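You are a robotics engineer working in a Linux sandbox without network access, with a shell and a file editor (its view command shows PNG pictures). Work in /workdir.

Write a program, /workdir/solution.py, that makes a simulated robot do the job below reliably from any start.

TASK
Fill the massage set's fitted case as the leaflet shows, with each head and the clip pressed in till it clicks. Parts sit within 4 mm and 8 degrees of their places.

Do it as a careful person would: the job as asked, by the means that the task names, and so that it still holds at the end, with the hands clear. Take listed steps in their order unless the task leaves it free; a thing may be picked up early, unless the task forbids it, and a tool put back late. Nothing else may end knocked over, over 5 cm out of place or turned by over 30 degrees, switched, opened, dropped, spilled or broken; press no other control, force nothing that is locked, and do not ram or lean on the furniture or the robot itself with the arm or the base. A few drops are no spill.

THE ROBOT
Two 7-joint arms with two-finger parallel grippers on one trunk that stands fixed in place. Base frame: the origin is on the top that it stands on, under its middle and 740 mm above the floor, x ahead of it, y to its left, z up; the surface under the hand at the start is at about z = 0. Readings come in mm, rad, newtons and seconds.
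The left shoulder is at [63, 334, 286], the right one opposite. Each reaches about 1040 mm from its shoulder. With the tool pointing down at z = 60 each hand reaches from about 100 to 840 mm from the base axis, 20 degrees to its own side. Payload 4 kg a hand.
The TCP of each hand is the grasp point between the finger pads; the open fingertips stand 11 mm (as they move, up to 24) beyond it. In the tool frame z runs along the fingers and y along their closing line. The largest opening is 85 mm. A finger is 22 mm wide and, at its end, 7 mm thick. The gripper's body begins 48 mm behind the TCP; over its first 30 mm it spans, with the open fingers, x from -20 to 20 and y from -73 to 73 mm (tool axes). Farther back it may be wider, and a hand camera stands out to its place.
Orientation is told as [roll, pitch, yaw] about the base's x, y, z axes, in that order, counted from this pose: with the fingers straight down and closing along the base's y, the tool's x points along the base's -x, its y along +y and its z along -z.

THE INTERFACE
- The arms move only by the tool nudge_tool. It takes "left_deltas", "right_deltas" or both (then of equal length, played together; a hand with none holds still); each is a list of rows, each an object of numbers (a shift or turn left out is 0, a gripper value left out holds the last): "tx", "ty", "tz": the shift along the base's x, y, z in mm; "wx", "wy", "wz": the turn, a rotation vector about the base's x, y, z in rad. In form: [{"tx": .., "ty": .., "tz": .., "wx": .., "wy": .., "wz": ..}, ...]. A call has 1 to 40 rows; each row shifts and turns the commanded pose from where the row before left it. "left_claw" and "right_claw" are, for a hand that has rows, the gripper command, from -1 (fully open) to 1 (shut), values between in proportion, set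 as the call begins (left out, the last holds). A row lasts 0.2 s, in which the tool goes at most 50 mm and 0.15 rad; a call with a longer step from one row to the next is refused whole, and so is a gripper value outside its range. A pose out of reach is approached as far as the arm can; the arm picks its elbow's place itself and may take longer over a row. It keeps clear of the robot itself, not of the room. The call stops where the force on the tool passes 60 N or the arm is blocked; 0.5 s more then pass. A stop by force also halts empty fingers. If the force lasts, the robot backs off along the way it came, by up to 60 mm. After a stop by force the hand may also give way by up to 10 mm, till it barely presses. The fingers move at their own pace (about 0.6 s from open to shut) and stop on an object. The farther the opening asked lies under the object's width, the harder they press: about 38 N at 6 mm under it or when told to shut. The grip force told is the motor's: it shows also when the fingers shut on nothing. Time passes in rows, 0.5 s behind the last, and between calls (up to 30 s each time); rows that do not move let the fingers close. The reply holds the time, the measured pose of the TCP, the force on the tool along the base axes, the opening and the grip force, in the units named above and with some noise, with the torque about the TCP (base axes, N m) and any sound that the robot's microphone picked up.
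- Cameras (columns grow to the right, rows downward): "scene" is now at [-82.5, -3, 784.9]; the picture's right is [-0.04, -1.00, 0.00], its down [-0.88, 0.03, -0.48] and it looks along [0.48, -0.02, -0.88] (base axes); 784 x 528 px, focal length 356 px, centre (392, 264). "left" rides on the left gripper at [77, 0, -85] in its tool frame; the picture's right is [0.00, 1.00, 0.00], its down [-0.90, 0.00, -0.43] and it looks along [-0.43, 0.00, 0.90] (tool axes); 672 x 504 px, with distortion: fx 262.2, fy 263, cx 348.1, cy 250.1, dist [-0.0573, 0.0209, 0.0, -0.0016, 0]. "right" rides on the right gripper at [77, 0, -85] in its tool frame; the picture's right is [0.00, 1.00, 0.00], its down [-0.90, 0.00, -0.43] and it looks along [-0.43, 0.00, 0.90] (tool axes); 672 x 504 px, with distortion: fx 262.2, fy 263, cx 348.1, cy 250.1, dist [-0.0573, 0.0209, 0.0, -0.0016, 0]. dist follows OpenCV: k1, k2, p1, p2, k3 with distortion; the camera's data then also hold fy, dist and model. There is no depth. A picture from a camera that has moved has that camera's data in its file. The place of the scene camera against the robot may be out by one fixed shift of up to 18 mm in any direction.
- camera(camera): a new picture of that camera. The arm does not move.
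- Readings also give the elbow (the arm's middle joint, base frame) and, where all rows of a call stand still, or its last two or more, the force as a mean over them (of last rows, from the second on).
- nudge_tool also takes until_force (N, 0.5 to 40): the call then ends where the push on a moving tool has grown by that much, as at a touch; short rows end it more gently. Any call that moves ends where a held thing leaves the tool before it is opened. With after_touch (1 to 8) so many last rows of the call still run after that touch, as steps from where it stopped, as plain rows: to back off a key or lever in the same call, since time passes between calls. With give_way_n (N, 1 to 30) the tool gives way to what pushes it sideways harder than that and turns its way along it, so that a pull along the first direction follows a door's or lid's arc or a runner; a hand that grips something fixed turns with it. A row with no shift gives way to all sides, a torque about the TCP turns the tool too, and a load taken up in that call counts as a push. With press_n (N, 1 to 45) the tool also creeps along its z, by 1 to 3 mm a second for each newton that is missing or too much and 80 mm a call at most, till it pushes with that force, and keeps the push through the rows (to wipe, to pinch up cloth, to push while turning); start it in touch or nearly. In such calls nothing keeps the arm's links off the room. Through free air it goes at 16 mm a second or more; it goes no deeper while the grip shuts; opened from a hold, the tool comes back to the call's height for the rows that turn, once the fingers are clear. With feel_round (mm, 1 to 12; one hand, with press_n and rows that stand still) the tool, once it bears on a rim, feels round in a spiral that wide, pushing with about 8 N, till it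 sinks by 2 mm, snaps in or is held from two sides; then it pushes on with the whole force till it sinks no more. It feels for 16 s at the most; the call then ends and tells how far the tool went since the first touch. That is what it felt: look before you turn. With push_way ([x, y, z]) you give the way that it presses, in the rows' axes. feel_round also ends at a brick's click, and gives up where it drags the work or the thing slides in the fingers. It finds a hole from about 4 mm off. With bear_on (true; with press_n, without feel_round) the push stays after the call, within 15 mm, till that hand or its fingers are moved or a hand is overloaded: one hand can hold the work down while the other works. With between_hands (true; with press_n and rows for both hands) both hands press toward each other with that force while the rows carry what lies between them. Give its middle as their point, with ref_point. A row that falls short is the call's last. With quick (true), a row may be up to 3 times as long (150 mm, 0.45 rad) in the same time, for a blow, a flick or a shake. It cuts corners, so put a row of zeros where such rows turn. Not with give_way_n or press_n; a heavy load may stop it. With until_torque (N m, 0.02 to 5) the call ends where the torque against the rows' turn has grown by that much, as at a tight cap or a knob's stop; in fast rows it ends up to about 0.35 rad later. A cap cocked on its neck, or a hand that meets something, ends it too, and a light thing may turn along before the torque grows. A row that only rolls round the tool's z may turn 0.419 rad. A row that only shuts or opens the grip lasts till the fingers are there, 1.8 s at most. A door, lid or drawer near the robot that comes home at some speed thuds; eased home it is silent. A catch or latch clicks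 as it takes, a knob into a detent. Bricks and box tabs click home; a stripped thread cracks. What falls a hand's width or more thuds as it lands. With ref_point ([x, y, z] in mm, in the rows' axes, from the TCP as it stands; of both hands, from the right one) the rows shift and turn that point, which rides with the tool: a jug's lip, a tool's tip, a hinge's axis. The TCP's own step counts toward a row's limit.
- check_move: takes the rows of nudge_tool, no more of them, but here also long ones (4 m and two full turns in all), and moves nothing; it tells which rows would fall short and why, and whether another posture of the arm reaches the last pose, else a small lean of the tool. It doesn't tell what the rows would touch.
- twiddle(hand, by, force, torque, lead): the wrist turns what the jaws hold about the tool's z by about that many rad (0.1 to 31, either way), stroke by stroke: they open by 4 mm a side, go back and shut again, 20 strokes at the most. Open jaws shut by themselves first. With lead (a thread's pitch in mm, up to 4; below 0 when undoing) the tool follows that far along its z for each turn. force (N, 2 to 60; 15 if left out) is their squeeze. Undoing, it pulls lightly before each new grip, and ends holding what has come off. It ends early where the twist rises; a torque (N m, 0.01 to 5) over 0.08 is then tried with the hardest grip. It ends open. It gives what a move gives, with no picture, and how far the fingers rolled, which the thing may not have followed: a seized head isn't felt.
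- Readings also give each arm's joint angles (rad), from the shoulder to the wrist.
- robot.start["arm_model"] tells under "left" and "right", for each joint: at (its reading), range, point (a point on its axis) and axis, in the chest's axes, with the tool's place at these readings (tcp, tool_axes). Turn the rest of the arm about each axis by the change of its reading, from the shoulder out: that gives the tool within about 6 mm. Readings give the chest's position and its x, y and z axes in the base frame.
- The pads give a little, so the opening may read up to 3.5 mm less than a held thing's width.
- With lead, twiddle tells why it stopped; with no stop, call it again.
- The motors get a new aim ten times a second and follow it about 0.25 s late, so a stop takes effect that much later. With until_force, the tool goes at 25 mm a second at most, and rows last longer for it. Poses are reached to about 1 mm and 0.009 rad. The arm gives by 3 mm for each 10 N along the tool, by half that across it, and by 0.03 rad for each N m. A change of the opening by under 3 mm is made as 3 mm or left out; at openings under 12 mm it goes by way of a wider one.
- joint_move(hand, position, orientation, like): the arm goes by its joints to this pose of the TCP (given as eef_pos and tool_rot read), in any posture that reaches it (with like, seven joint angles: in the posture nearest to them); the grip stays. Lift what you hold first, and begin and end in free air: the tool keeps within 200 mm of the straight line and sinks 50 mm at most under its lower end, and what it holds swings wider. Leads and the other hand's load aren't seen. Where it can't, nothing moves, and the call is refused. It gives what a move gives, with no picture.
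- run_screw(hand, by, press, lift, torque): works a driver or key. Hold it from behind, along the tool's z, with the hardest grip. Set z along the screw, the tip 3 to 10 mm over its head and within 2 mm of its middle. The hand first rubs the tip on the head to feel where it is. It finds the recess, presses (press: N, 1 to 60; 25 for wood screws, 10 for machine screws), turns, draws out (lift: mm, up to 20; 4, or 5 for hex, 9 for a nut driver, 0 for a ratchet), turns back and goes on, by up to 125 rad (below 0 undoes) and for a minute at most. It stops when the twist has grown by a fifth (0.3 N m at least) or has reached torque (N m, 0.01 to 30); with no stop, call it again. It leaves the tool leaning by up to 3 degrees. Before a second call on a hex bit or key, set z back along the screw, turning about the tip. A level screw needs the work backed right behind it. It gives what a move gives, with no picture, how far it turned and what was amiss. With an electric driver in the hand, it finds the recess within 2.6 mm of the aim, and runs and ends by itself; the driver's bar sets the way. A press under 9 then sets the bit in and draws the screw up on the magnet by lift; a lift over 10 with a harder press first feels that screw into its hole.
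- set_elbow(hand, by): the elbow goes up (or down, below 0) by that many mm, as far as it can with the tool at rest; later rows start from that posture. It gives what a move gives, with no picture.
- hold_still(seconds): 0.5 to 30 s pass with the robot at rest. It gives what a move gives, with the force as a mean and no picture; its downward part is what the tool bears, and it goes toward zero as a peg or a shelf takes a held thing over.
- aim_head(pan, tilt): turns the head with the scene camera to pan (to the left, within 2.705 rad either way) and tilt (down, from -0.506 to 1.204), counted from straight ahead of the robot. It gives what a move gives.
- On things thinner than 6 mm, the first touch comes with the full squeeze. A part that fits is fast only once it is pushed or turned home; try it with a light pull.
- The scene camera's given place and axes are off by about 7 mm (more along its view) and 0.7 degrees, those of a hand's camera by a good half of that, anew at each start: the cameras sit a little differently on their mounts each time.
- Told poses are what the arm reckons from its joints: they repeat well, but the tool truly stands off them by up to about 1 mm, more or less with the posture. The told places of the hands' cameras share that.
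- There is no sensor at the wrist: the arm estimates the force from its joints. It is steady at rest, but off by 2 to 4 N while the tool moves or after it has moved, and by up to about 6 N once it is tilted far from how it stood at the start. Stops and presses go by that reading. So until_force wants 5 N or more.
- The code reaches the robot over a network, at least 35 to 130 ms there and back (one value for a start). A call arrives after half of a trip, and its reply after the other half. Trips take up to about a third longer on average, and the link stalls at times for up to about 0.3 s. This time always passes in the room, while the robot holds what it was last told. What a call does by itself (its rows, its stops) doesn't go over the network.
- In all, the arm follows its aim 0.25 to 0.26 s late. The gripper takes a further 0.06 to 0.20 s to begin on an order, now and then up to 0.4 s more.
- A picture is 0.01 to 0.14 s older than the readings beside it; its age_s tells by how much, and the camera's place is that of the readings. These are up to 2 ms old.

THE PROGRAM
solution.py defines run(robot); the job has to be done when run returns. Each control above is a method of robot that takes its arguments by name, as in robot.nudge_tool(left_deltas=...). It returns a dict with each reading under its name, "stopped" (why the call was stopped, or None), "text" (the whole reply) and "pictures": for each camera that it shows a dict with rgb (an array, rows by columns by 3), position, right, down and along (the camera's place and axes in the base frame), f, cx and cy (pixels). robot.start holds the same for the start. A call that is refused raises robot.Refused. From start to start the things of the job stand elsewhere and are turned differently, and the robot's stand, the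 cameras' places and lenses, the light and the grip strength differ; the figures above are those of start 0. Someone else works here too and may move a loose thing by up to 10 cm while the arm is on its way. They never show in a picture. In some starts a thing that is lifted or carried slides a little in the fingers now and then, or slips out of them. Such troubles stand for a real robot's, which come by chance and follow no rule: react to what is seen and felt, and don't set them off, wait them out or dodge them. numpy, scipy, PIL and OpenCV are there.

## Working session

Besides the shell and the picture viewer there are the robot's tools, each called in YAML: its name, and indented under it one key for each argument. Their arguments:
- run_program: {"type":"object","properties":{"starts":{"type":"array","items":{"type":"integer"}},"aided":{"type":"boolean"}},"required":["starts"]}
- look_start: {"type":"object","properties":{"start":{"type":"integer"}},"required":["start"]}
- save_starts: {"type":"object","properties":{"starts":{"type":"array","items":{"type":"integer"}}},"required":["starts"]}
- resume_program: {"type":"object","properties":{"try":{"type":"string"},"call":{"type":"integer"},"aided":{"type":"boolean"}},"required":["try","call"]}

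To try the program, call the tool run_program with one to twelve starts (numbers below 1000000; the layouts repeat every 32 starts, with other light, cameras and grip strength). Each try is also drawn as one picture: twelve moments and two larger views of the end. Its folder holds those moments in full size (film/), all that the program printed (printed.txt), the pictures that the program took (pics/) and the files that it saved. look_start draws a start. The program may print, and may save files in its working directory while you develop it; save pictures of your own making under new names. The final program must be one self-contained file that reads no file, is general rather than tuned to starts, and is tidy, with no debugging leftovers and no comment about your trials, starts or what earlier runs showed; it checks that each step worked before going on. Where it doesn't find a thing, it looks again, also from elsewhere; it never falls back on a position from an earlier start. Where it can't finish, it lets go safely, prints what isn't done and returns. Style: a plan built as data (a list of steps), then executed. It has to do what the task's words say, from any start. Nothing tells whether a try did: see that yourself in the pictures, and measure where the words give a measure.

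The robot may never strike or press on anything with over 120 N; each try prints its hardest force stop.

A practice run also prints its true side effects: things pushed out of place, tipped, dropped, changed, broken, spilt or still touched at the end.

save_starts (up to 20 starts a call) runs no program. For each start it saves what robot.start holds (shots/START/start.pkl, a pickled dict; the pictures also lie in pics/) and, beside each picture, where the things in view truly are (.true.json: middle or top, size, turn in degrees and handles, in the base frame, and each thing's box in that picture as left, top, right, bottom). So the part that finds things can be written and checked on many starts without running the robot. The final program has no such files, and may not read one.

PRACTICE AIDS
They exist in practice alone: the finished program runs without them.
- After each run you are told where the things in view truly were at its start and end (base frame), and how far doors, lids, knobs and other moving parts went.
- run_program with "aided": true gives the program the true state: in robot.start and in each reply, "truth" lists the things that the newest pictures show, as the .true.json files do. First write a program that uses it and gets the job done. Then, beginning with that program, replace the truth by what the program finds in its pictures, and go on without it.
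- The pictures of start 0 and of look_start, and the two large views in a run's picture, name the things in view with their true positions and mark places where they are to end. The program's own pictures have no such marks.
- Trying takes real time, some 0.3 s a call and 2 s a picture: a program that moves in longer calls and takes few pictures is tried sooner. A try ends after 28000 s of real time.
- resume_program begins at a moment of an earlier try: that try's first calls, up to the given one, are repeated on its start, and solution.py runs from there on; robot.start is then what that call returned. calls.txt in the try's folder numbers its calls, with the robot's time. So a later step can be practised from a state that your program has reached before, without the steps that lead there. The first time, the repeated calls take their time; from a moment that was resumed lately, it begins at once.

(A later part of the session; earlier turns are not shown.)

```bash
cd /workdir && ls && wc -l src/*.py
```

```text
__pycache__
ba.py
base.py
base2.py
brief.py
build.sh
cal1.py
dev.py
ed.py
exp1.py
exp2.py
exp3.py
exp4.py
exp5.py
exp6.py
exp7.py
exp_ref.py
fake.py
geo.py
kin0.py
lib.py
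mont.py
ov.py
pics
replay.py
runs
shots
solution.py
src
start0
t_arm.py
t_dbg.py
t_find.py
t_find2.py
t_find3.py
t_look.py
t_models.py
t_plan.py
t_survey.py
tmp
truth.py
  159 src/1_geometry.py
  181 src/2_models.py
  253 src/3_vision.py
  145 src/4_arm.py
  224 src/5_finding.py
  297 src/6_cell.py
  192 src/7_ways.py
  343 src/8_job.py
 1794 total
```

View /workdir/tmp/a.png

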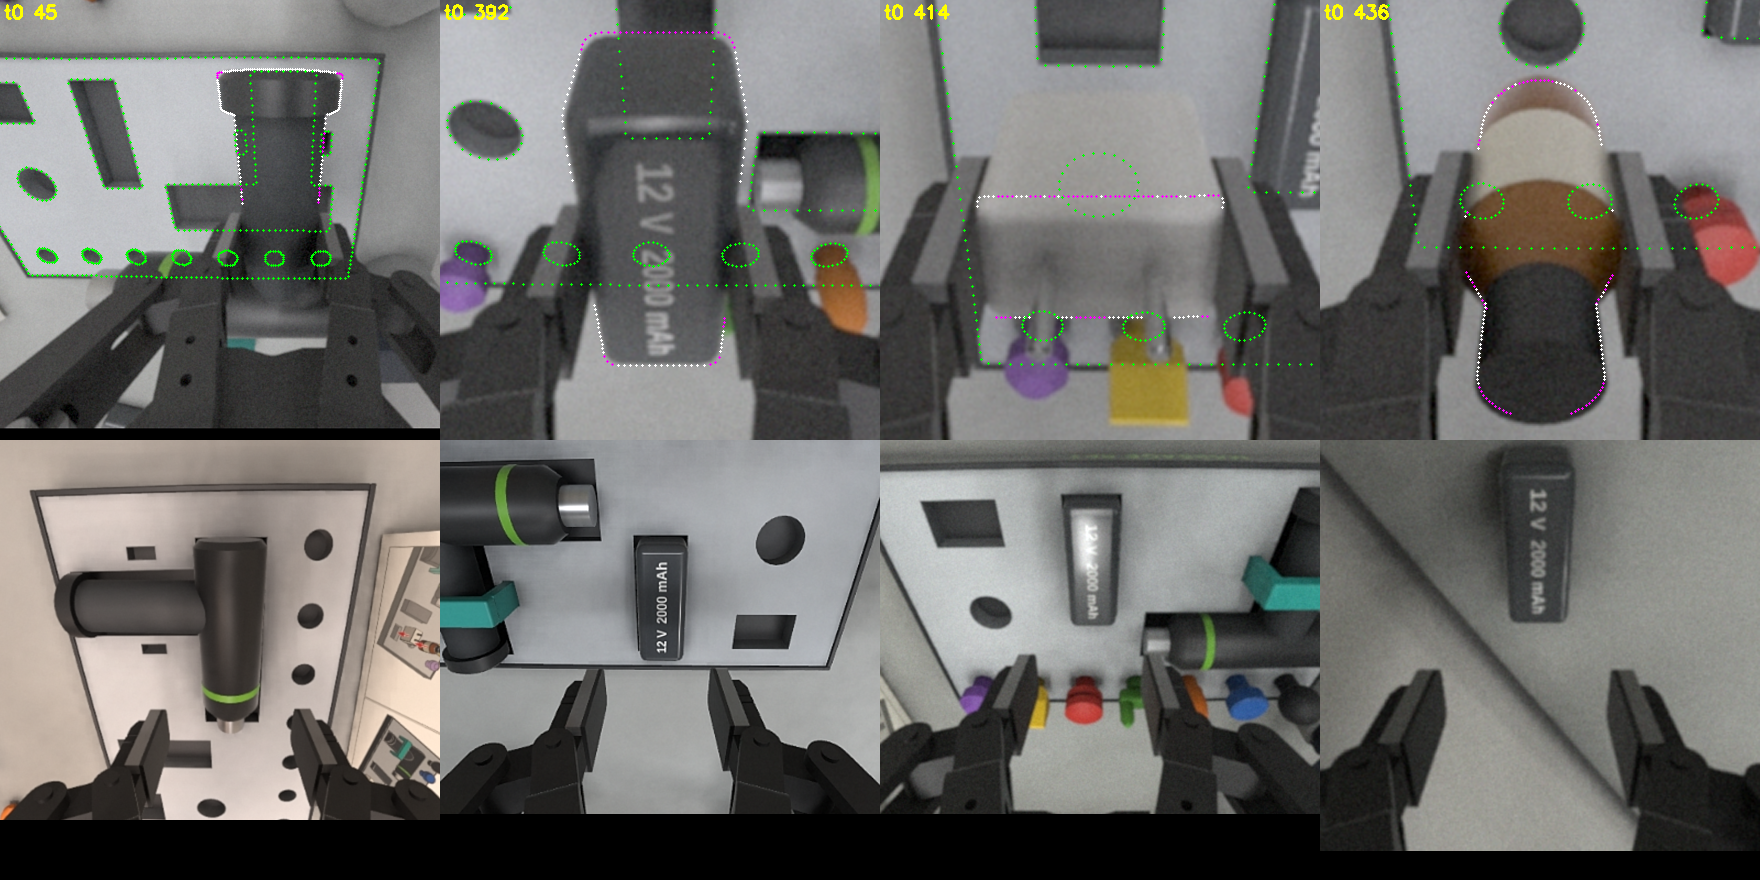

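```bash
cd /workdir && cat src/1_geometry.py src/2_models.py
```

```text
"""Fills the massage set's fitted case in the leaflet's order.

Parts and case are found by fitting 3D models to the camera pictures. The gun, battery, charger
and bottle are laid in from above. The heads and the clip lie on their sides: one hand lifts them
and passes them to the other, which holds them upright and presses them in till they click.
Lengths are in mm; poses are 4 x 4 matrices in the base frame unless named otherwise.
"""
import copy
import heapq
from contextlib import contextmanager
from dataclasses import dataclass, field
from functools import lru_cache, partial
from itertools import product

import cv2
import numpy as np
from scipy.linalg import block_diag
from scipy.spatial.transform import Rotation

# The leaflet's steps; the heads of one step, and the last two parts, may come in any order.
PLAN = [
    ("lay", "gun"),
    ("press", "clip"),
    ("press", "ball"), ("press", "flat"), ("press", "bullet"), ("press", "fork"),
    ("press", "cushion"), ("press", "wedge"), ("press", "dome"),
    ("lay", "battery"),
    ("lay", "charger"), ("lay", "bottle"),
]


class Trouble(Exception):
    """A move did not go as planned; the step goes on from the new state."""


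class DeadEnd(Exception):
    """A step can't be finished."""


# ---------------------------------------------------------------------------- geometry

def pose(position=(0, 0, 0), axes=np.eye(3)):
    T = np.eye(4)
    T[:3, :3], T[:3, 3] = axes, position
    return T


def shift(x=0.0, y=0.0, z=0.0):
    return pose((x, y, z))


def turn(axis, degrees):
    return pose(axes=Rotation.from_euler(axis, degrees, degrees=True).as_matrix())


def twist(vector):
    """The pose that shifts by vector[:3] and turns by the rotation vector vector[3:]."""
    return pose(vector[:3], Rotation.from_rotvec(vector[3:]).as_matrix())


def untwist(T):
    return np.r_[T[:3, 3], Rotation.from_matrix(T[:3, :3]).as_rotvec()]


def inverse(T):
    return pose(-T[:3, :3].T @ T[:3, 3], T[:3, :3].T)


def carry(T, points):
    return np.asarray(points, float) @ T[:3, :3].T + T[:3, 3]


def unit(v):
    return v / np.maximum(np.linalg.norm(v, axis=-1, keepdims=True), 1e-9)


def squared_up(axes):
    u, _, v = np.linalg.svd(np.asarray(axes, float))
    return u @ v


def apart(A, B):
    """Distance (mm) and angle (degrees) between two poses."""
    d = untwist(inverse(A) @ B)
    return np.linalg.norm(d[:3]), np.degrees(np.linalg.norm(d[3:]))


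def within(A, B, distance, angle):
    return np.less(apart(A, B), (distance, angle)).all()


def angle_between(a, b):
    return np.degrees(np.arccos(np.clip(unit(a) @ unit(b), -1, 1)))


def yaw_of(T):
    return np.degrees(np.arctan2(T[1, 0], T[0, 0]))


def levelled(T):
    """The pose set down flat on the table."""
    return shift(T[0, 3], T[1, 3]) @ turn("z", yaw_of(T))


@dataclass
class Box:
    """A box about the origin of its frame, grown by a radius."""
    frame: np.ndarray
    half: np.ndarray
    radius: float = 0.0

    def moved(self, T):
        return Box(T @ self.frame, self.half, self.radius)

    def distance(self, points):
        beyond = np.abs((points - self.frame[:3, 3]) @ self.frame[:3, :3]) - self.half
        x, y, z = np.moveaxis(beyond, -1, 0)
        outside = np.sqrt(np.maximum(x, 0) ** 2 + np.maximum(y, 0) ** 2 + np.maximum(z, 0) ** 2)
        return outside + np.minimum(np.maximum(np.maximum(x, y), z), 0) - self.radius

    def hides(self, eye, points, grow):
        """Which of the points lie behind the box, seen from the eye."""
        start = (eye - self.frame[:3, 3]) @ self.frame[:3, :3]
        way = (points - eye) @ self.frame[:3, :3] + 1e-9
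        half = self.half + self.radius + grow
        a, b = ((-half - start) / way).T, ((half - start) / way).T
        enter, leave = np.maximum.reduce(np.minimum(a, b)), np.minimum.reduce(np.maximum(a, b))
        return (enter < leave) & (enter > 0) & (enter < 1 - 2 * grow / np.linalg.norm(way, axis=-1))

    def skin(self, pitch):
        """Points spread over the surface."""
        half = self.half + self.radius
        ticks = [np.linspace(-h, h, int(np.ceil(2 * h / pitch)) + 1) for h in half]
        grid = np.stack(np.meshgrid(*ticks), -1).reshape(-1, 3)
        return carry(self.frame, grid[(np.abs(grid) > half - 1e-6).any(1)])


def box(x, y, z, radius=0.0):
    low, high = np.sort(np.array([x, y, z], float)).T
    return Box(pose((low + high) / 2), (high - low) / 2, radius)


def capsule(a, b, radius):
    a, b = np.asarray(a, float), np.asarray(b, float)
    axes = Rotation.align_vectors([b - a], [[0, 0, 1]])[0].as_matrix()
    return Box(pose((a + b) / 2, axes), np.array([0, 0, np.linalg.norm(b - a) / 2]), radius)


def clearance(points, radii, boxes):
    """The least distance from the balls (..., n, 3) to any of the boxes, per set of balls."""
    least = np.full(points.shape[:-2], 40.0)
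    flat, reach = points.reshape(-1, 3), np.max(radii) + 40
    low, high = flat.min(0) - reach, flat.max(0) + reach
    for b in boxes:
        extent = np.abs(b.frame[:3, :3]) @ b.half + b.radius
        if (b.frame[:3, 3] + extent > low).all() and (b.frame[:3, 3] - extent < high).all():
            least = np.minimum(least, (b.distance(points) - radii).min(-1))
    return least


# ---------------------------------------------------------------------------- the things

FOAM_TOP, FLOOR = 30.0, 12.0  # the heights of the foam and of its pockets' floors
# A piece's colour is a hue in degrees, DARK or WHITE. The outline of a PLAIN piece is not looked
# for; nor is that of a SHADED one, which also leaves the edges towards it in sight.
DARK, WHITE, PLAIN, SHADED = "dark", "white", "plain", "shaded"


def lathe(*profile):
    """The convex solid got by turning the (radius, z) pairs about z."""
    a = np.linspace(0, 2 * np.pi, 32, endpoint=False)
    return np.vstack([np.c_[r * np.cos(a), r * np.sin(a), np.full(len(a), z)] for r, z in profile])


def block(x, y, z, rounding=0.0):
    corners = np.array(list(product(x, y, z)), float)
    if not rounding:
        return corners
    outward = np.sign(corners - corners.mean(0))
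    ways = unit(np.array([w for w in product((0, 1, 2), repeat=3) if any(w)], float))
    return (corners[:, None] + rounding * outward[:, None] * (ways - 1)).reshape(-1, 3)


def painted(colour, *solids):
    return [(solid, colour) for solid in solids]


@dataclass
class Grip:
    """A way to hold a part, in its frame: the pads close along `across` on the point `at`."""
    at: tuple
    across: tuple
    width: float
    depth: float  # how far the fingertips reach past that point
    rolls: bool = False  # round there, so that the fingers may come from any side
    cost: float = 0  # for a grip that is only second best


@dataclass
class Part:
    """A part in its own frame: z points up as it sits in the case, from its lowest point."""
    pieces: list  # convex solids with their colours, the most telling one first
    place: np.ndarray  # in the case's frame
    turns: int  # how many turns about z look the same; 0 if it is round
    top_grips: list  # from above when it is upright
    side_grips: list = field(default_factory=list)  # when it lies on its side
    rests: list = field(default_factory=lambda: [np.eye(4)])  # the ways in which it can lie

    def __post_init__(self):
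        self.cloud = np.vstack([solid for solid, _ in self.pieces])
        self.middle = (self.cloud.min(0) + self.cloud.max(0)) / 2
        self.size = np.linalg.norm(self.cloud - self.middle, axis=1).max()
        self.boxes = [box(*zip(solid.min(0), solid.max(0))) for solid, _ in self.pieces]
        self.skin = np.vstack([b.skin(14) for b in self.boxes])
        self.colours = list(dict.fromkeys(c for _, c in self.pieces if c not in (PLAIN, SHADED)))

    def resting(self, xy, yaw, rest, level=0.0):
        """Its pose with the middle over xy, lying on a surface at that level."""
        T = turn("z", yaw) @ rest @ pose(-self.middle)
        return shift(xy[0], xy[1], level - carry(T, self.cloud)[:, 2].min()) @ T

    def alike(self, T):
        """The poses that look the same as T."""
        n = self.turns or 8
        return [T @ turn("z", 360 * k / n) for k in range(n)]


def head(hole, colour, tilt, width, solids, breadth=None):
    """A head that is round, or else `width` thick and `breadth` wide; it lies tilted by `tilt`."""
    stem = lathe((8.6, 0), (10, 1.4), (10, 31))
    length = max(solid[:, 2].max() for solid in solids)
    return Part(painted(colour, stem, *solids), shift(-153 + 51 * hole, 82, FLOOR) @ turn("z", 90),
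                turns=2 if breadth else 0,
                top_grips=[Grip((0, 0, 44), (1, 0, 0), width, 14)],
                side_grips=[Grip((0, 0, 10), (0, 1, 0), 20, 11, rolls=True),
                            Grip((0, 0, 43), (0, 1, 0), breadth or width, 9, rolls=not breadth, cost=5),
                            Grip((0, 0, length / 2), (0, 0, 1), length, 9, cost=6)],
                rests=[turn("y", 90 - tilt), np.eye(4)])


def along(axis, solid, x=0, y=0, z=0):
    """A turned solid laid along x or y."""
    return carry(shift(x, y, z) @ (turn("y", 90) if axis == "x" else turn("x", -90)), solid)


ON_ITS_SIDE = turn("y", 90)
PRONG = lathe((6, 38), (6, 59), (2.8, 66))
PARTS = {
    "gun": Part(
        painted(DARK, along("x", lathe((19, -77.5), (24, -73), (24, 29)), y=48, z=24),
                along("x", lathe((24, 37), (24, 50), (16, 62)), y=48, z=24),
                along("y", lathe((19, -60), (19, 40)), x=-32.5, z=24),
                along("y", lathe((24, -72), (24, -60)), x=-32.5, z=24))
        + painted(PLAIN, along("x", lathe((24, 29), (24, 37)), y=48, z=24),
                  along("x", lathe((12, 62), (12, 77.5)), y=48, z=24)),
        shift(-79.7, -28, FLOOR), 1,
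        [Grip((-32.5, 4, 24), (1, 0, 0), 38, 5, rolls=True), Grip((6, 48, 24), (0, 1, 0), 48, 5, rolls=True)]),
    "clip": Part(
        painted(178, block((-10, 10), (-41, 41), (45, 54)), block((-10, 10), (-41, -33), (0, 54)),
                block((-10, 10), (33, 41), (0, 54))),
        shift(-112.1, -45, FLOOR) @ turn("z", 90), 2,
        top_grips=[Grip((0, 0, 50), (1, 0, 0), 20, 3)],
        side_grips=[Grip((0, -37, 16), (0, 1, 0), 8, 7), Grip((0, 37, 16), (0, 1, 0), 8, 7),
                    Grip((0, 0, 49.5), (0, 0, 1), 9, 7, cost=1)],
        rests=[ON_ITS_SIDE, np.eye(4)]),
    "ball": head(0, DARK, 12, 38, [lathe(*[(19 * np.sin(a), 47 - 19 * np.cos(a))
                                           for a in np.linspace(0.1, 3.1, 18)])]),
    "flat": head(1, 218, 12, 36, [lathe((11, 30), (18, 37), (18, 50), (16, 52))]),
    "bullet": head(2, 23, 0, 24, [lathe((12, 30), (12, 46), (10.7, 53), (8, 60), (2, 68))]),
    "fork": head(3, 103, -2.5, 18, [block((-9, 9), (-18, 18), (30, 44), 4), PRONG + (0, 12, 0),
                                    PRONG - (0, 12, 0)], breadth=36),
    "cushion": head(4, 2, 0, 35, [lathe((11, 30), (17.5, 35), (17.5, 42)), lathe((15, 42), (15, 46)),
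                                  lathe((17.5, 46), (17.5, 53), (8, 58))]),
    "wedge": head(5, 46, 0, 22, [np.vstack([block((-11, 11), (-11, 11), (30, 30)),
                                            block((-11, 11), (-17, 17), (36, 47)),
                                            block((-2, 2), (-17, 17), (66, 66))])], breadth=34),
    "dome": head(6, 270, 9, 30, [lathe((11, 30), (15, 34), (15, 44), (7, 51))]),
    "battery": Part(
        painted(DARK, block((-17.5, 17.5), (-46, 46), (0, 35), 4)), shift(41, -49, FLOOR), 2,
        [Grip((0, y, 27), (1, 0, 0), 35, 8, cost=abs(y) / 6) for y in (0, -20, 20)]),
    "charger": Part(
        painted(WHITE, block((-22.2, 22.2), (-14.2, 14.2), (43, 45), 1))
        + painted(SHADED, block((-22.5, 22.5), (-14.5, 14.5), (0, 43), 3))
        + painted(PLAIN, *[lathe((2, 45), (2, 64)) + (x, 0, 0) for x in (-9.5, 9.5)]),
        shift(125, -78, FLOOR), 2,
        [Grip((0, 0, 35), (0, 1, 0), 29, 12), Grip((0, 0, 35), (1, 0, 0), 45, 12)]),
    "bottle": Part(
        painted(25, lathe((16, 43), (16, 47), (10, 59)), lathe((16, 0), (16, 13)))
        + painted(DARK, lathe((9.7, 59), (9.7, 75))) + painted(PLAIN, lathe((16, 13), (16, 43))),
        shift(125, -5, FLOOR), 0,
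        [Grip((0, 0, 38), (1, 0, 0), 32, 14)]),
}


def rectangle(x, y, width, height):
    return np.array([(-1, -1), (1, -1), (1, 1), (-1, 1)]) * (width / 2, height / 2) + (x, y)


def circle(x, y, radius):
    a = np.linspace(0, 2 * np.pi, 24, endpoint=False)
    return np.c_[x + radius * np.cos(a), y + radius * np.sin(a)]


# The light foam's outline and its dark pockets, in the case's frame.
FOAM = rectangle(0, 0, 372, 222)
POCKETS = [circle(-153 + 51 * k, 82, 10.4) for k in range(7)] + [
    np.array([(-159, -5.5), (-137.7, -5.5), (-137.7, -101.6), (-86.6, -101.6), (-86.6, -5.5),
              (-0.5, -5.5), (-0.5, 45.6), (-159, 45.6)]),
    rectangle(41, -49.1, 38.2, 95.2), rectangle(125.1, -78.1, 48.1, 32), circle(125.1, -5, 17.2),
    rectangle(-149.2, -45.1, 9.2, 21.2), rectangle(-75.1, -45.1, 9.2, 21.2)]
CASE_BOX = box((-190, 190), (-115, 115), (0, FOAM_TOP))
CASE_DARKS = [box(*zip(patch.min(0), patch.max(0)), (FOAM_TOP - 1, FOAM_TOP))
              for patch in (*POCKETS[:7], POCKETS[7][1:5], POCKETS[7][[0, 6]], *POCKETS[8:])]
CASE_DARKS += [box((s * 186, s * 190), (-115, 115), (0, FOAM_TOP)) for s in (-1, 1)]
CASE_DARKS += [box((-190, 190), (s * 111, s * 115), (0, FOAM_TOP)) for s in (-1, 1)]


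def foam_edges():
    """Points on the foam's edges, and the ways from them into the foam."""
    points, ways = [], []
    for corners, side in [(FOAM, -1)] + [(pocket, 1) for pocket in POCKETS]:
        for a, b in zip(corners, np.roll(corners, -1, 0)):
            length = np.linalg.norm(b - a)
            shares = np.linspace(3 / length, 1 - 3 / length, int(length / 6) + 1) if length > 7 else [0.5]
            for share in shares:
                points.append((*(a + share * (b - a)), FOAM_TOP))
                ways.append((side * (b[1] - a[1]) / length, side * (a[0] - b[0]) / length, 0))
    return np.array(points), np.array(ways)


FOAM_EDGES = foam_edges()

# A leaflet's face leans back from its foot, which lies along y; its stand is behind it.
LEAN = turn("y", 27)
LEAFLET_BOX = box((0, 130), (-212, 212), (0, 300)).moved(LEAN)
_RUN = np.linspace(-0.92, 0.92, 16)
LEAFLET_EDGES = (
    carry(LEAN, [(0, 210 * y, 148.5 * (1 + z)) for t in _RUN for y, z in ((t, -1), (t, 1), (-1, t), (1, t))]),
    carry(LEAN, [(0, 0, 1), (0, 0, -1), (0, 1, 0), (0, -1, 0)] * len(_RUN)))
```

```bash
cd /workdir && cat src/3_vision.py src/4_arm.py
```

```text
# ---------------------------------------------------------------------------- pictures

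class View:
    """A picture with its camera, and the boxes that stand in its way."""

    def __init__(self, picture, camera, fix, blockers):
        self.camera, self.blockers = camera, blockers
        self.told = camera_pose(picture)
        self.eye = self.told @ fix
        self.focus = np.array([picture["f"], picture.get("fy", picture["f"])], float)
        self.centre = np.array([picture["cx"], picture["cy"]], float)
        self.bend = np.array(picture.get("dist", np.zeros(5)), float)
        rgb = np.asarray(picture["rgb"], np.float32)
        some = rgb[::4, ::4].reshape(-1, 3) + 1
        some = some[some.mean(1) > 0.6 * np.percentile(some.mean(1), 80)]
        cast = np.median(some / some.mean(1, keepdims=True), 0) * np.median(some.mean(1))
        self.rgb = (rgb / cast).astype(np.float32)  # the table comes out near (1, 1, 1)
        self.grey = smooth(self.rgb.mean(2), 0.6)
        self.made = {}

    def project(self, points):
        local = (np.asarray(points, float) - self.eye[:3, 3]) @ self.eye[:3, :3]
        x, y = (np.clip(local[..., k] / np.maximum(local[..., 2], 1), -4, 4) for k in (0, 1))
        k1, k2, p1, p2, k3 = self.bend
        r2 = x * x + y * y
        radial = 1 + r2 * (k1 + r2 * (k2 + r2 * k3))
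        return np.stack([x * radial + 2 * p1 * x * y + p2 * (r2 + 2 * x * x),
                         y * radial + p1 * (r2 + 2 * y * y) + 2 * p2 * x * y], -1) * self.focus + self.centre

    def ground(self, pixels, level):
        """The points at that height that the pixels show."""
        flat = (np.asarray(pixels, float).reshape(-1, 1, 2) - self.centre) / self.focus
        flat = cv2.undistortPoints(flat, np.eye(3), self.bend).reshape(-1, 2)
        rays = np.c_[flat, np.ones(len(flat))] @ self.eye[:3, :3].T
        points = self.eye[:3, 3] + rays * ((level - self.eye[2, 3]) / np.minimum(rays[:, 2:], -1e-3))
        return points.reshape(np.shape(pixels)[:-1] + (3,))

    def scale(self, points):
        """Pixels for each mm at those points."""
        return self.focus[0] / np.maximum((points - self.eye[:3, 3]) @ self.eye[:3, 2], 1)

    def sees(self, points, others=(), grow=1.5):
        pixels = self.project(points)
        seen = ((pixels > 3) & (pixels < np.array(self.grey.shape[::-1]) - 4)).all(-1)
        for b in (*self.blockers, *others):
            seen[seen] = ~b.hides(self.eye[:3, 3], points[seen], grow)
        return seen

    def clear(self, others=()):
        """A picture that is 1 where nothing known stands in front of the table."""
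        height, width = self.grey.shape
        pixels = np.stack(np.meshgrid(np.arange(0, width, 4), np.arange(0, height, 4)), -1) + 1.5
        seen = self.sees(self.ground(pixels, 0), others, grow=3)
        return cv2.resize(seen.astype(np.float32), (width, height), interpolation=cv2.INTER_NEAREST)

    def cue(self, colour):
        """A picture that is high where that colour is, in proportion."""
        if colour == WHITE:
            return self.grey
        if colour == DARK:
            return -self.grey
        if ("cue", colour) not in self.made:
            pure = cv2.cvtColor(np.float32([[[colour, 1, 1]]]), cv2.COLOR_HSV2RGB)[0, 0]
            way = unit(pure - pure.mean())
            aside = np.cross(way, unit(np.ones(3))).astype(np.float32)
            rgb = smooth(self.rgb, 0.6)
            self.made["cue", colour] = np.maximum(rgb @ way - 1.2 * np.abs(rgb @ aside), 0) * 1.6
        return self.made["cue", colour]

    def mask(self, colour):
        """From 0 to 1, how surely each pixel has that colour; with None, any that isn't the table's."""
        if ("mask", colour) not in self.made:
            hue, strength, value = cv2.split(cv2.cvtColor(smooth(self.rgb, 0.7), cv2.COLOR_RGB2HSV))
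            if colour == WHITE:
                mask = np.clip((self.grey / self.backdrop(120) - 1.04) / 0.09, 0, 1) * (strength < 0.2)
            elif colour == DARK:
                mask = np.clip((0.82 - value / self.backdrop(220)) / 0.27, 0, 1) * (strength * value < 0.12)
            elif colour is None:
                mask = (self.mask(DARK) > 0.85) | ((strength > 0.3) & (value > 0.2))
            else:
                off = np.abs((hue - colour + 180) % 360 - 180)
                mask = (off < (11 if colour < 60 else 22)) & (strength > 0.3) & (strength * value > 0.07)
            self.made["mask", colour] = mask.astype(np.float32)
        return self.made["mask", colour]

    def backdrop(self, span):
        """The usual brightness within about that span of mm."""
        small = np.clip(self.grey[::4, ::4] * 120, 0, 255).astype(np.uint8)
        window = int(span * self.focus[0] / max(self.eye[2, 3] - 40, 120) / 8) * 2 + 1
        usual = cv2.medianBlur(small, window).astype(np.float32) / 120
        return cv2.resize(np.maximum(usual, 0.5), self.grey.shape[::-1])


def smooth(image, sigma):
    return cv2.GaussianBlur(image, (0, 0), sigma)


def camera_pose(picture):
    axes = np.column_stack([picture[k] for k in ("right", "down", "along")])
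    return pose(picture["position"], squared_up(axes))


def sample(image, pixels, how=cv2.INTER_LINEAR):
    if not np.size(pixels):
        return np.zeros(np.shape(pixels)[:-1], np.float32)
    grid = np.asarray(pixels, np.float32).reshape(len(pixels), -1, 2)
    return cv2.remap(image, grid, None, how, borderMode=cv2.BORDER_REPLICATE).reshape(np.shape(pixels)[:-1])


def steps_along(image, pixels, ways, reach):
    """Where the image falls most steeply along each way: the offset, and by how much."""
    offsets = np.arange(-reach - 1.5, reach + 1.6, 0.25)
    lines = sample(image, pixels[:, None] + ways[:, None] * offsets[:, None], cv2.INTER_CUBIC)
    fall = lines[:, :-8] - lines[:, 8:]
    offsets = offsets[4:-4]
    best = (fall * (1 - 0.4 * (offsets / reach) ** 2))[:, 1:-1].argmax(1) + 1
    rows = np.arange(len(best))
    for _ in range(2):
        best = np.clip(best + np.stack([fall[rows, best + k] for k in (-1, 0, 1)]).argmax(0) - 1,
                       1, len(offsets) - 2)
    a, b, c = (fall[rows, best + k] for k in (-1, 0, 1))
    return offsets[best] + 0.25 * np.clip(0.5 * (c - a) / np.maximum(2 * b - a - c, 1e-6), -1, 1), b


@dataclass
class Edges:
    """Points of a model's outline in one view, with how far outside them the true edge lies."""
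    view: View
    points: np.ndarray
    ways: np.ndarray
    offsets: np.ndarray
    falls: np.ndarray

    def slopes(self, frame):
        """How the offsets shrink as the model shifts and turns in that frame."""
        here = self.view.project(self.points)
        push = np.stack([((self.view.project(self.points + 0.1 * axis) - here) * self.ways).sum(1) * 10
                         for axis in frame[:3, :3].T], 1)
        return np.c_[push, np.cross(carry(inverse(frame), self.points), push)]

    def weights(self, reach):
        sure = np.clip((self.falls - 0.03) / 0.08, 0, 1)
        return sure / (1 + (self.offsets / max(0.3 * reach, 0.5)) ** 2) ** 1.5

    def matched(self):
        return (self.falls > 0.045) & (np.abs(self.offsets) < np.maximum(1.3, 0.6 * self.view.scale(self.points)))


def sheet_edges(border, normal, T, view, reach, others=()):
    """The edges of a light, flat sheet, given as points on its border and the ways inward."""
    points, inward, normal = carry(T, border[0]), border[1] @ T[:3, :3].T, T[:3, :3] @ normal
    seen = view.sees(points + 0.5 * normal, others, grow=3)
    points, inward = points[seen], inward[seen]
    pixels = view.project(points)
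    edge = unit(view.project(points + 0.1 * np.cross(inward, normal)) - pixels)
    ways = np.c_[edge[:, 1], -edge[:, 0]]
    ways *= np.sign(((pixels - view.project(points + 0.1 * inward)) * ways).sum(1))[:, None]
    return Edges(view, points, ways, *steps_along(view.cue(WHITE), pixels, ways, reach))


case_edges = partial(sheet_edges, FOAM_EDGES, (0, 0, 1))
leaflet_edges = partial(sheet_edges, LEAFLET_EDGES, -LEAN[:3, 0])


def hulls(part, T, view):
    """Each piece's outline in the picture: its corners there and in space."""
    for solid, colour in part.pieces:
        points = carry(T, solid)
        pixels = view.project(points)
        order = cv2.convexHull(pixels.astype(np.float32), returnPoints=False)[:, 0]
        yield pixels[order], points[order], colour


def part_edges(part, T, view, reach, others=(), darks=()):
    """The part's outline, but for what the `others` hide and what is dark before the `darks`."""
    shapes = list(hulls(part, T, view))
    sides = [np.roll(pixels, -1, 0) - pixels for pixels, _, _ in shapes]
    normals = [unit(np.c_[side[:, 1], -side[:, 0]]) for side in sides]
    found = []
    for k, (pixels, corners, colour) in enumerate(shapes):
        if colour in (PLAIN, SHADED):
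            continue
        run = np.r_[0, np.cumsum(np.linalg.norm(sides[k], axis=1) + 1e-9)]
        marks = np.arange(0.5, run[-1], max(2.0, run[-1] / 150))
        side = np.searchsorted(run, marks) - 1
        share = ((marks - run[side]) / np.diff(run)[side])[:, None]
        points = corners[side] * (1 - share) + np.roll(corners, -1, 0)[side] * share
        spots, ways = view.project(points), normals[k][side]
        free = view.sees(points, others)
        if colour == DARK:
            free &= view.sees(10 * points - 9 * view.eye[:3, 3], darks)
        for j, (other, _, paint) in enumerate(shapes):
            if j != k and paint != SHADED:
                free &= (((spots + 1.5 * ways)[:, None] - other) * normals[j]).sum(2).max(1) > 0.3
        found.append((points[free], ways[free], *steps_along(view.cue(colour), spots[free], ways[free], reach)))
    return Edges(view, *map(np.concatenate, zip(*found)))


@dataclass
class Fit:
    pose: np.ndarray
    share: float  # of the outline in sight that lies on an edge
    count: int  # of such points

    def good(self, share=0.6, count=25):
        return self.share >= share and self.count >= count


def fit(edges_of, T, views, frame, slack, reaches, range_doubt=0.0):
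    """Moves a model from the pose T onto its edges in the views.

    It may shift (mm) and turn (degrees) by about `slack` along and about the axes of `frame`.
    Later views may stand off against the first by the arms' small errors, and the model's
    apparent size tells its distance from a camera to no better than `range_doubt` mm.
    """
    doubts = [np.diag(np.r_[slack[:3], np.radians(slack[3:])] ** 2)]
    for k, view in enumerate(views):
        ray = unit(carry(inverse(frame), view.eye[:3, 3]))
        doubts.append((0.9 if k else 0.02) ** 2 * np.eye(3) + range_doubt ** 2 * np.outer(ray, ray))
    stiffness = np.linalg.inv(block_diag(*doubts))
    moved = np.zeros(len(stiffness))

    def measure(reach):
        for view, off in zip(views, moved[6:].reshape(-1, 3)):
            yield edges_of(frame @ pose(off) @ twist(moved[:6]) @ inverse(frame) @ T, view, reach)

    for reach in reaches:
        normal, pull = stiffness, -stiffness @ moved
        for k, edges in enumerate(measure(reach)):
            slopes = np.zeros((len(edges.points), len(moved)))
            slopes[:, :6] = edges.slopes(frame @ pose(moved[:3]))
            slopes[:, 3 * k + 6:3 * k + 9] = slopes[:, :3]
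            weighted = slopes.T * edges.weights(reach)
            normal, pull = normal + weighted @ slopes, pull + weighted @ edges.offsets
        moved += np.linalg.solve(normal, pull)
    matched = np.concatenate([edges.matched() for edges in measure(2.5)])
    return Fit(frame @ twist(moved[:6]) @ inverse(frame) @ T, matched.sum() / max(len(matched), 1), matched.sum())


ON_A_SURFACE = np.array([20, 20, 0.3, 0.1, 0.1, 20])
SEEN_ASKEW = np.array([20, 20, 10, 1, 1, 20])  # by a camera whose pose is not known well


def fit_case(case, views, others=(), reaches=(7, 5, 3, 2, 2), slack=ON_A_SURFACE):
    return fit(partial(case_edges, others=others), case, views, case, slack, reaches)


def fit_part(part, T, views, others=(), darks=(), reaches=(7, 5, 3, 2, 2), slack=ON_A_SURFACE, frame=None):
    frame = pose(carry(T, part.middle)) if frame is None else frame
    edges_of = partial(part_edges, part, others=others, darks=darks)
    return fit(edges_of, T, views, frame, slack, reaches, range_doubt=2.5)


# ---------------------------------------------------------------------------- the arms

DOWN = pose(axes=np.diag([-1.0, 1, -1]))  # the tool pointing straight down
OPEN = 85
STAND = [box((-28, 28), (-28, 28), (0, 20), 20), box((-100, 70), (-25, 25), (85, 105)),
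         capsule((0, 0, 0), (0, 0, 85), 20), capsule((0, 0, 105), (-40, 0, 430), 20)]
STAND += [b for y in (-332, 332) for b in (capsule((60, y, 0), (60, y, 286), 48),
                                           capsule((60, y, 285), (60, y, 287), 68))]


def tip_reach(gap):
    """How far the fingertips stand beyond the TCP at that opening."""
    return min(24.0, np.sqrt(57.15 ** 2 - (gap / 2 - 4.9) ** 2) - 32.04)


@lru_cache(None)
def hand_boxes(gap):
    """The hand in the tool's frame: the four boxes of the fingers' ends come first."""
    tip, half = tip_reach(gap), gap / 2
    layers = [(11, half, half + 7, tip - 37.5, tip), (9, half + 7, half + 13, tip - 40, tip - 7),
              (18, half + 1, half + 34, tip - 58, tip - 36), (18, 20, 72, -92, tip - 50)]
    return [box((-x, x), (s * a, s * b), (low, high)) for x, a, b, low, high in layers for s in (-1, 1)] + [
        box((-20, 20), (-42, 42), (-112, -48)), box((66, 102), (-15, 15), (-116, -76)),
        box((37, 75), (-15, 15), (-125, -100)), box((35, 88), (-46, 46), (-168, -122)),
        box((-57, -35), (-20, 20), (-122, -83))]


@lru_cache(None)
def hand_skin(gap):
    return np.vstack([b.skin(11 if k < 4 else 22) for k, b in enumerate(hand_boxes(gap))])


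@dataclass
class Load:
    """A held part and its pose in the tool's frame."""
    name: str
    pose: np.ndarray
    width: float

    def boxes(self, tool):
        return [b.moved(tool @ self.pose) for b in PARTS[self.name].boxes]


class Arm:
    """One arm's kinematics, and its state as last read."""

    def __init__(self, side, start):
        model, chest = start["arm_model"][side], np.array(start["chest position"])
        self.side, self.sign = side, 1 if side == "left" else -1
        self.zero = np.array(model["at"])
        self.low, self.high = np.array(model["range"]).T
        self.points, self.axes = np.array(model["point"]) + chest, unit(np.array(model["axis"]))
        self.crosses = np.array([np.cross(np.eye(3), axis) for axis in self.axes])
        self.home = pose(np.array(model["tcp"]) + chest, squared_up(np.array(model["tool_axes"]).T))
        self.load = None
        self.read(start)
        self.aim = self.tool  # the commanded pose
        self.mount = inverse(self.tool) @ camera_pose(start["pictures"][side])

    def read(self, reply):
        axes = Rotation.from_euler("xyz", reply[f"{self.side}_tool_rot"]).as_matrix()
        self.tool = pose(reply[f"{self.side}_eef_pos"], axes) @ DOWN
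        self.joints = np.array(reply[f"{self.side}_joint angles"])
        self.gap = float(reply[f"{self.side}_finger_gap"])
        self.force = np.array(reply[f"{self.side}_force"])

    def forward(self, joints):
        """For rows of joint angles: the tool's poses, and the joints' places and axes."""
        T = np.tile(np.eye(4), (len(joints), 1, 1))
        R, offset = T[:, :3, :3].copy(), T[:, :3, 3].copy()
        points, axes = np.zeros((2, len(joints), 7, 3))
        for k, cross in enumerate(self.crosses):
            points[:, k], axes[:, k] = R @ self.points[k] + offset, R @ self.axes[k]
            angle = (joints[:, k] - self.zero[k])[:, None, None]
            R = R @ (np.eye(3) + np.sin(angle) * cross + (1 - np.cos(angle)) * (cross @ cross))
            offset = points[:, k] - R @ self.points[k]
        T[:, :3, :3], T[:, :3, 3] = R, offset
        return T @ self.home, points, axes

    def solve(self, target, joints, hold_swivel=False):
        """Moves each row of joint angles till the tool is at the target; tells which get there."""
        for _ in range(25):
            tools, points, axes = self.forward(joints)
            turns = Rotation.from_matrix(target[:3, :3] @ tools[:, :3, :3].transpose(0, 2, 1)).as_rotvec()
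            miss = np.c_[(target[:3, 3] - tools[:, :3, 3]) / 400, turns]
            if np.abs(miss).max() < 5e-4:
                break
            J = np.concatenate([np.cross(axes, tools[:, None, :3, 3] - points) / 400, axes], 2)
            J[:, 2] *= not hold_swivel
            step = (J @ np.linalg.solve(J.transpose(0, 2, 1) @ J + 1e-4 * np.eye(6), miss[..., None]))[..., 0]
            joints = joints + step / np.maximum(np.abs(step).max(1, keepdims=True) / 0.6, 1)
        return joints, np.abs(miss).max(1) < 2e-3

    def postures(self, target):
        """Joint angles with the elbow up that put the tool at the target."""
        wrist = carry(target, (0, 0, -309)) - self.points[1]
        swivels = np.array([0, -0.4, 0.4, -0.8, 0.8, -1.25, 1.25])
        bearing = -np.arctan2(wrist[1], wrist[0])
        seeds = np.array([(bearing - 0.7 * s, 0.4, s, 1.6, 0, 1.1, 0) for s in swivels])
        left = target[:3, :3].T @ self.forward(seeds)[0][:, :3, :3]
        seeds[:, 6] -= np.arctan2(left[:, 1, 0] - left[:, 0, 1], left[:, 0, 0] + left[:, 1, 1])
        joints, there = self.solve(target, seeds, hold_swivel=True)
        joints = (joints + np.pi) % (2 * np.pi) - np.pi
        return joints[there & (self.leeway(joints) > 0.06) & (joints[:, 1] > -0.9)]

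    def leeway(self, joints):
        """How far the joints are from their limits."""
        return np.minimum(joints - self.low, self.high - joints).min(-1)

    def links(self, joints):
        """The tool's poses, and the links as (ends, other ends, radius)."""
        tools, points, axes = self.forward(joints)
        shoulder, elbow, wrist = points[:, 1], points[:, 3], points[:, 5]
        return tools, [(0.6 * shoulder + 0.4 * elbow, elbow, 48), (elbow, wrist, 44),
                       (elbow - 20 * axes[:, 3], elbow + 20 * axes[:, 3], 48),
                       (wrist - 10 * axes[:, 5], wrist + 10 * axes[:, 5], 42),
                       (wrist, (tools @ (0, 0, -135, 1))[:, :3], 38)]

    def boxes(self, joints=None, gap=None, load=None):
        """The arm as it stands, or as it would with those joints, opening and load."""
        if joints is None:
            joints, gap, load = self.joints, self.gap, self.load
        tools, links = self.links(joints[None])
        tool = self.tool if joints is self.joints else tools[0]
        return ([capsule(a[0], b[0], radius) for a, b, radius in links]
                + [capsule(self.points[1], links[0][0][0], 48)]
                + [b.moved(tool) for b in hand_boxes(round(gap))] + (load.boxes(tool) if load else []))

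    def room(self, joints, solids):
        """How far the links stay from the solids, for each row of joint angles."""
        links = self.links(joints)[1]
        counts = [int(np.linalg.norm(a[0] - b[0]) / 35) + 2 for a, b, _ in links]
        balls = [np.linspace(a, b, n, axis=1) for (a, b, _), n in zip(links, counts)]
        return clearance(np.concatenate(balls, 1), np.repeat([r for _, _, r in links], counts), solids)


def hand_room(tools, gap, solids, load=None):
    """How far the hand and its load stay from the solids, for each of the tool's poses."""
    skin = hand_skin(round(gap))
    if load:
        skin = np.vstack([skin, carry(load.pose, PARTS[load.name].skin)])
    tools = np.asarray(tools)
    return clearance(skin @ tools[:, :3, :3].transpose(0, 2, 1) + tools[:, None, :3, 3], 0, solids)
```

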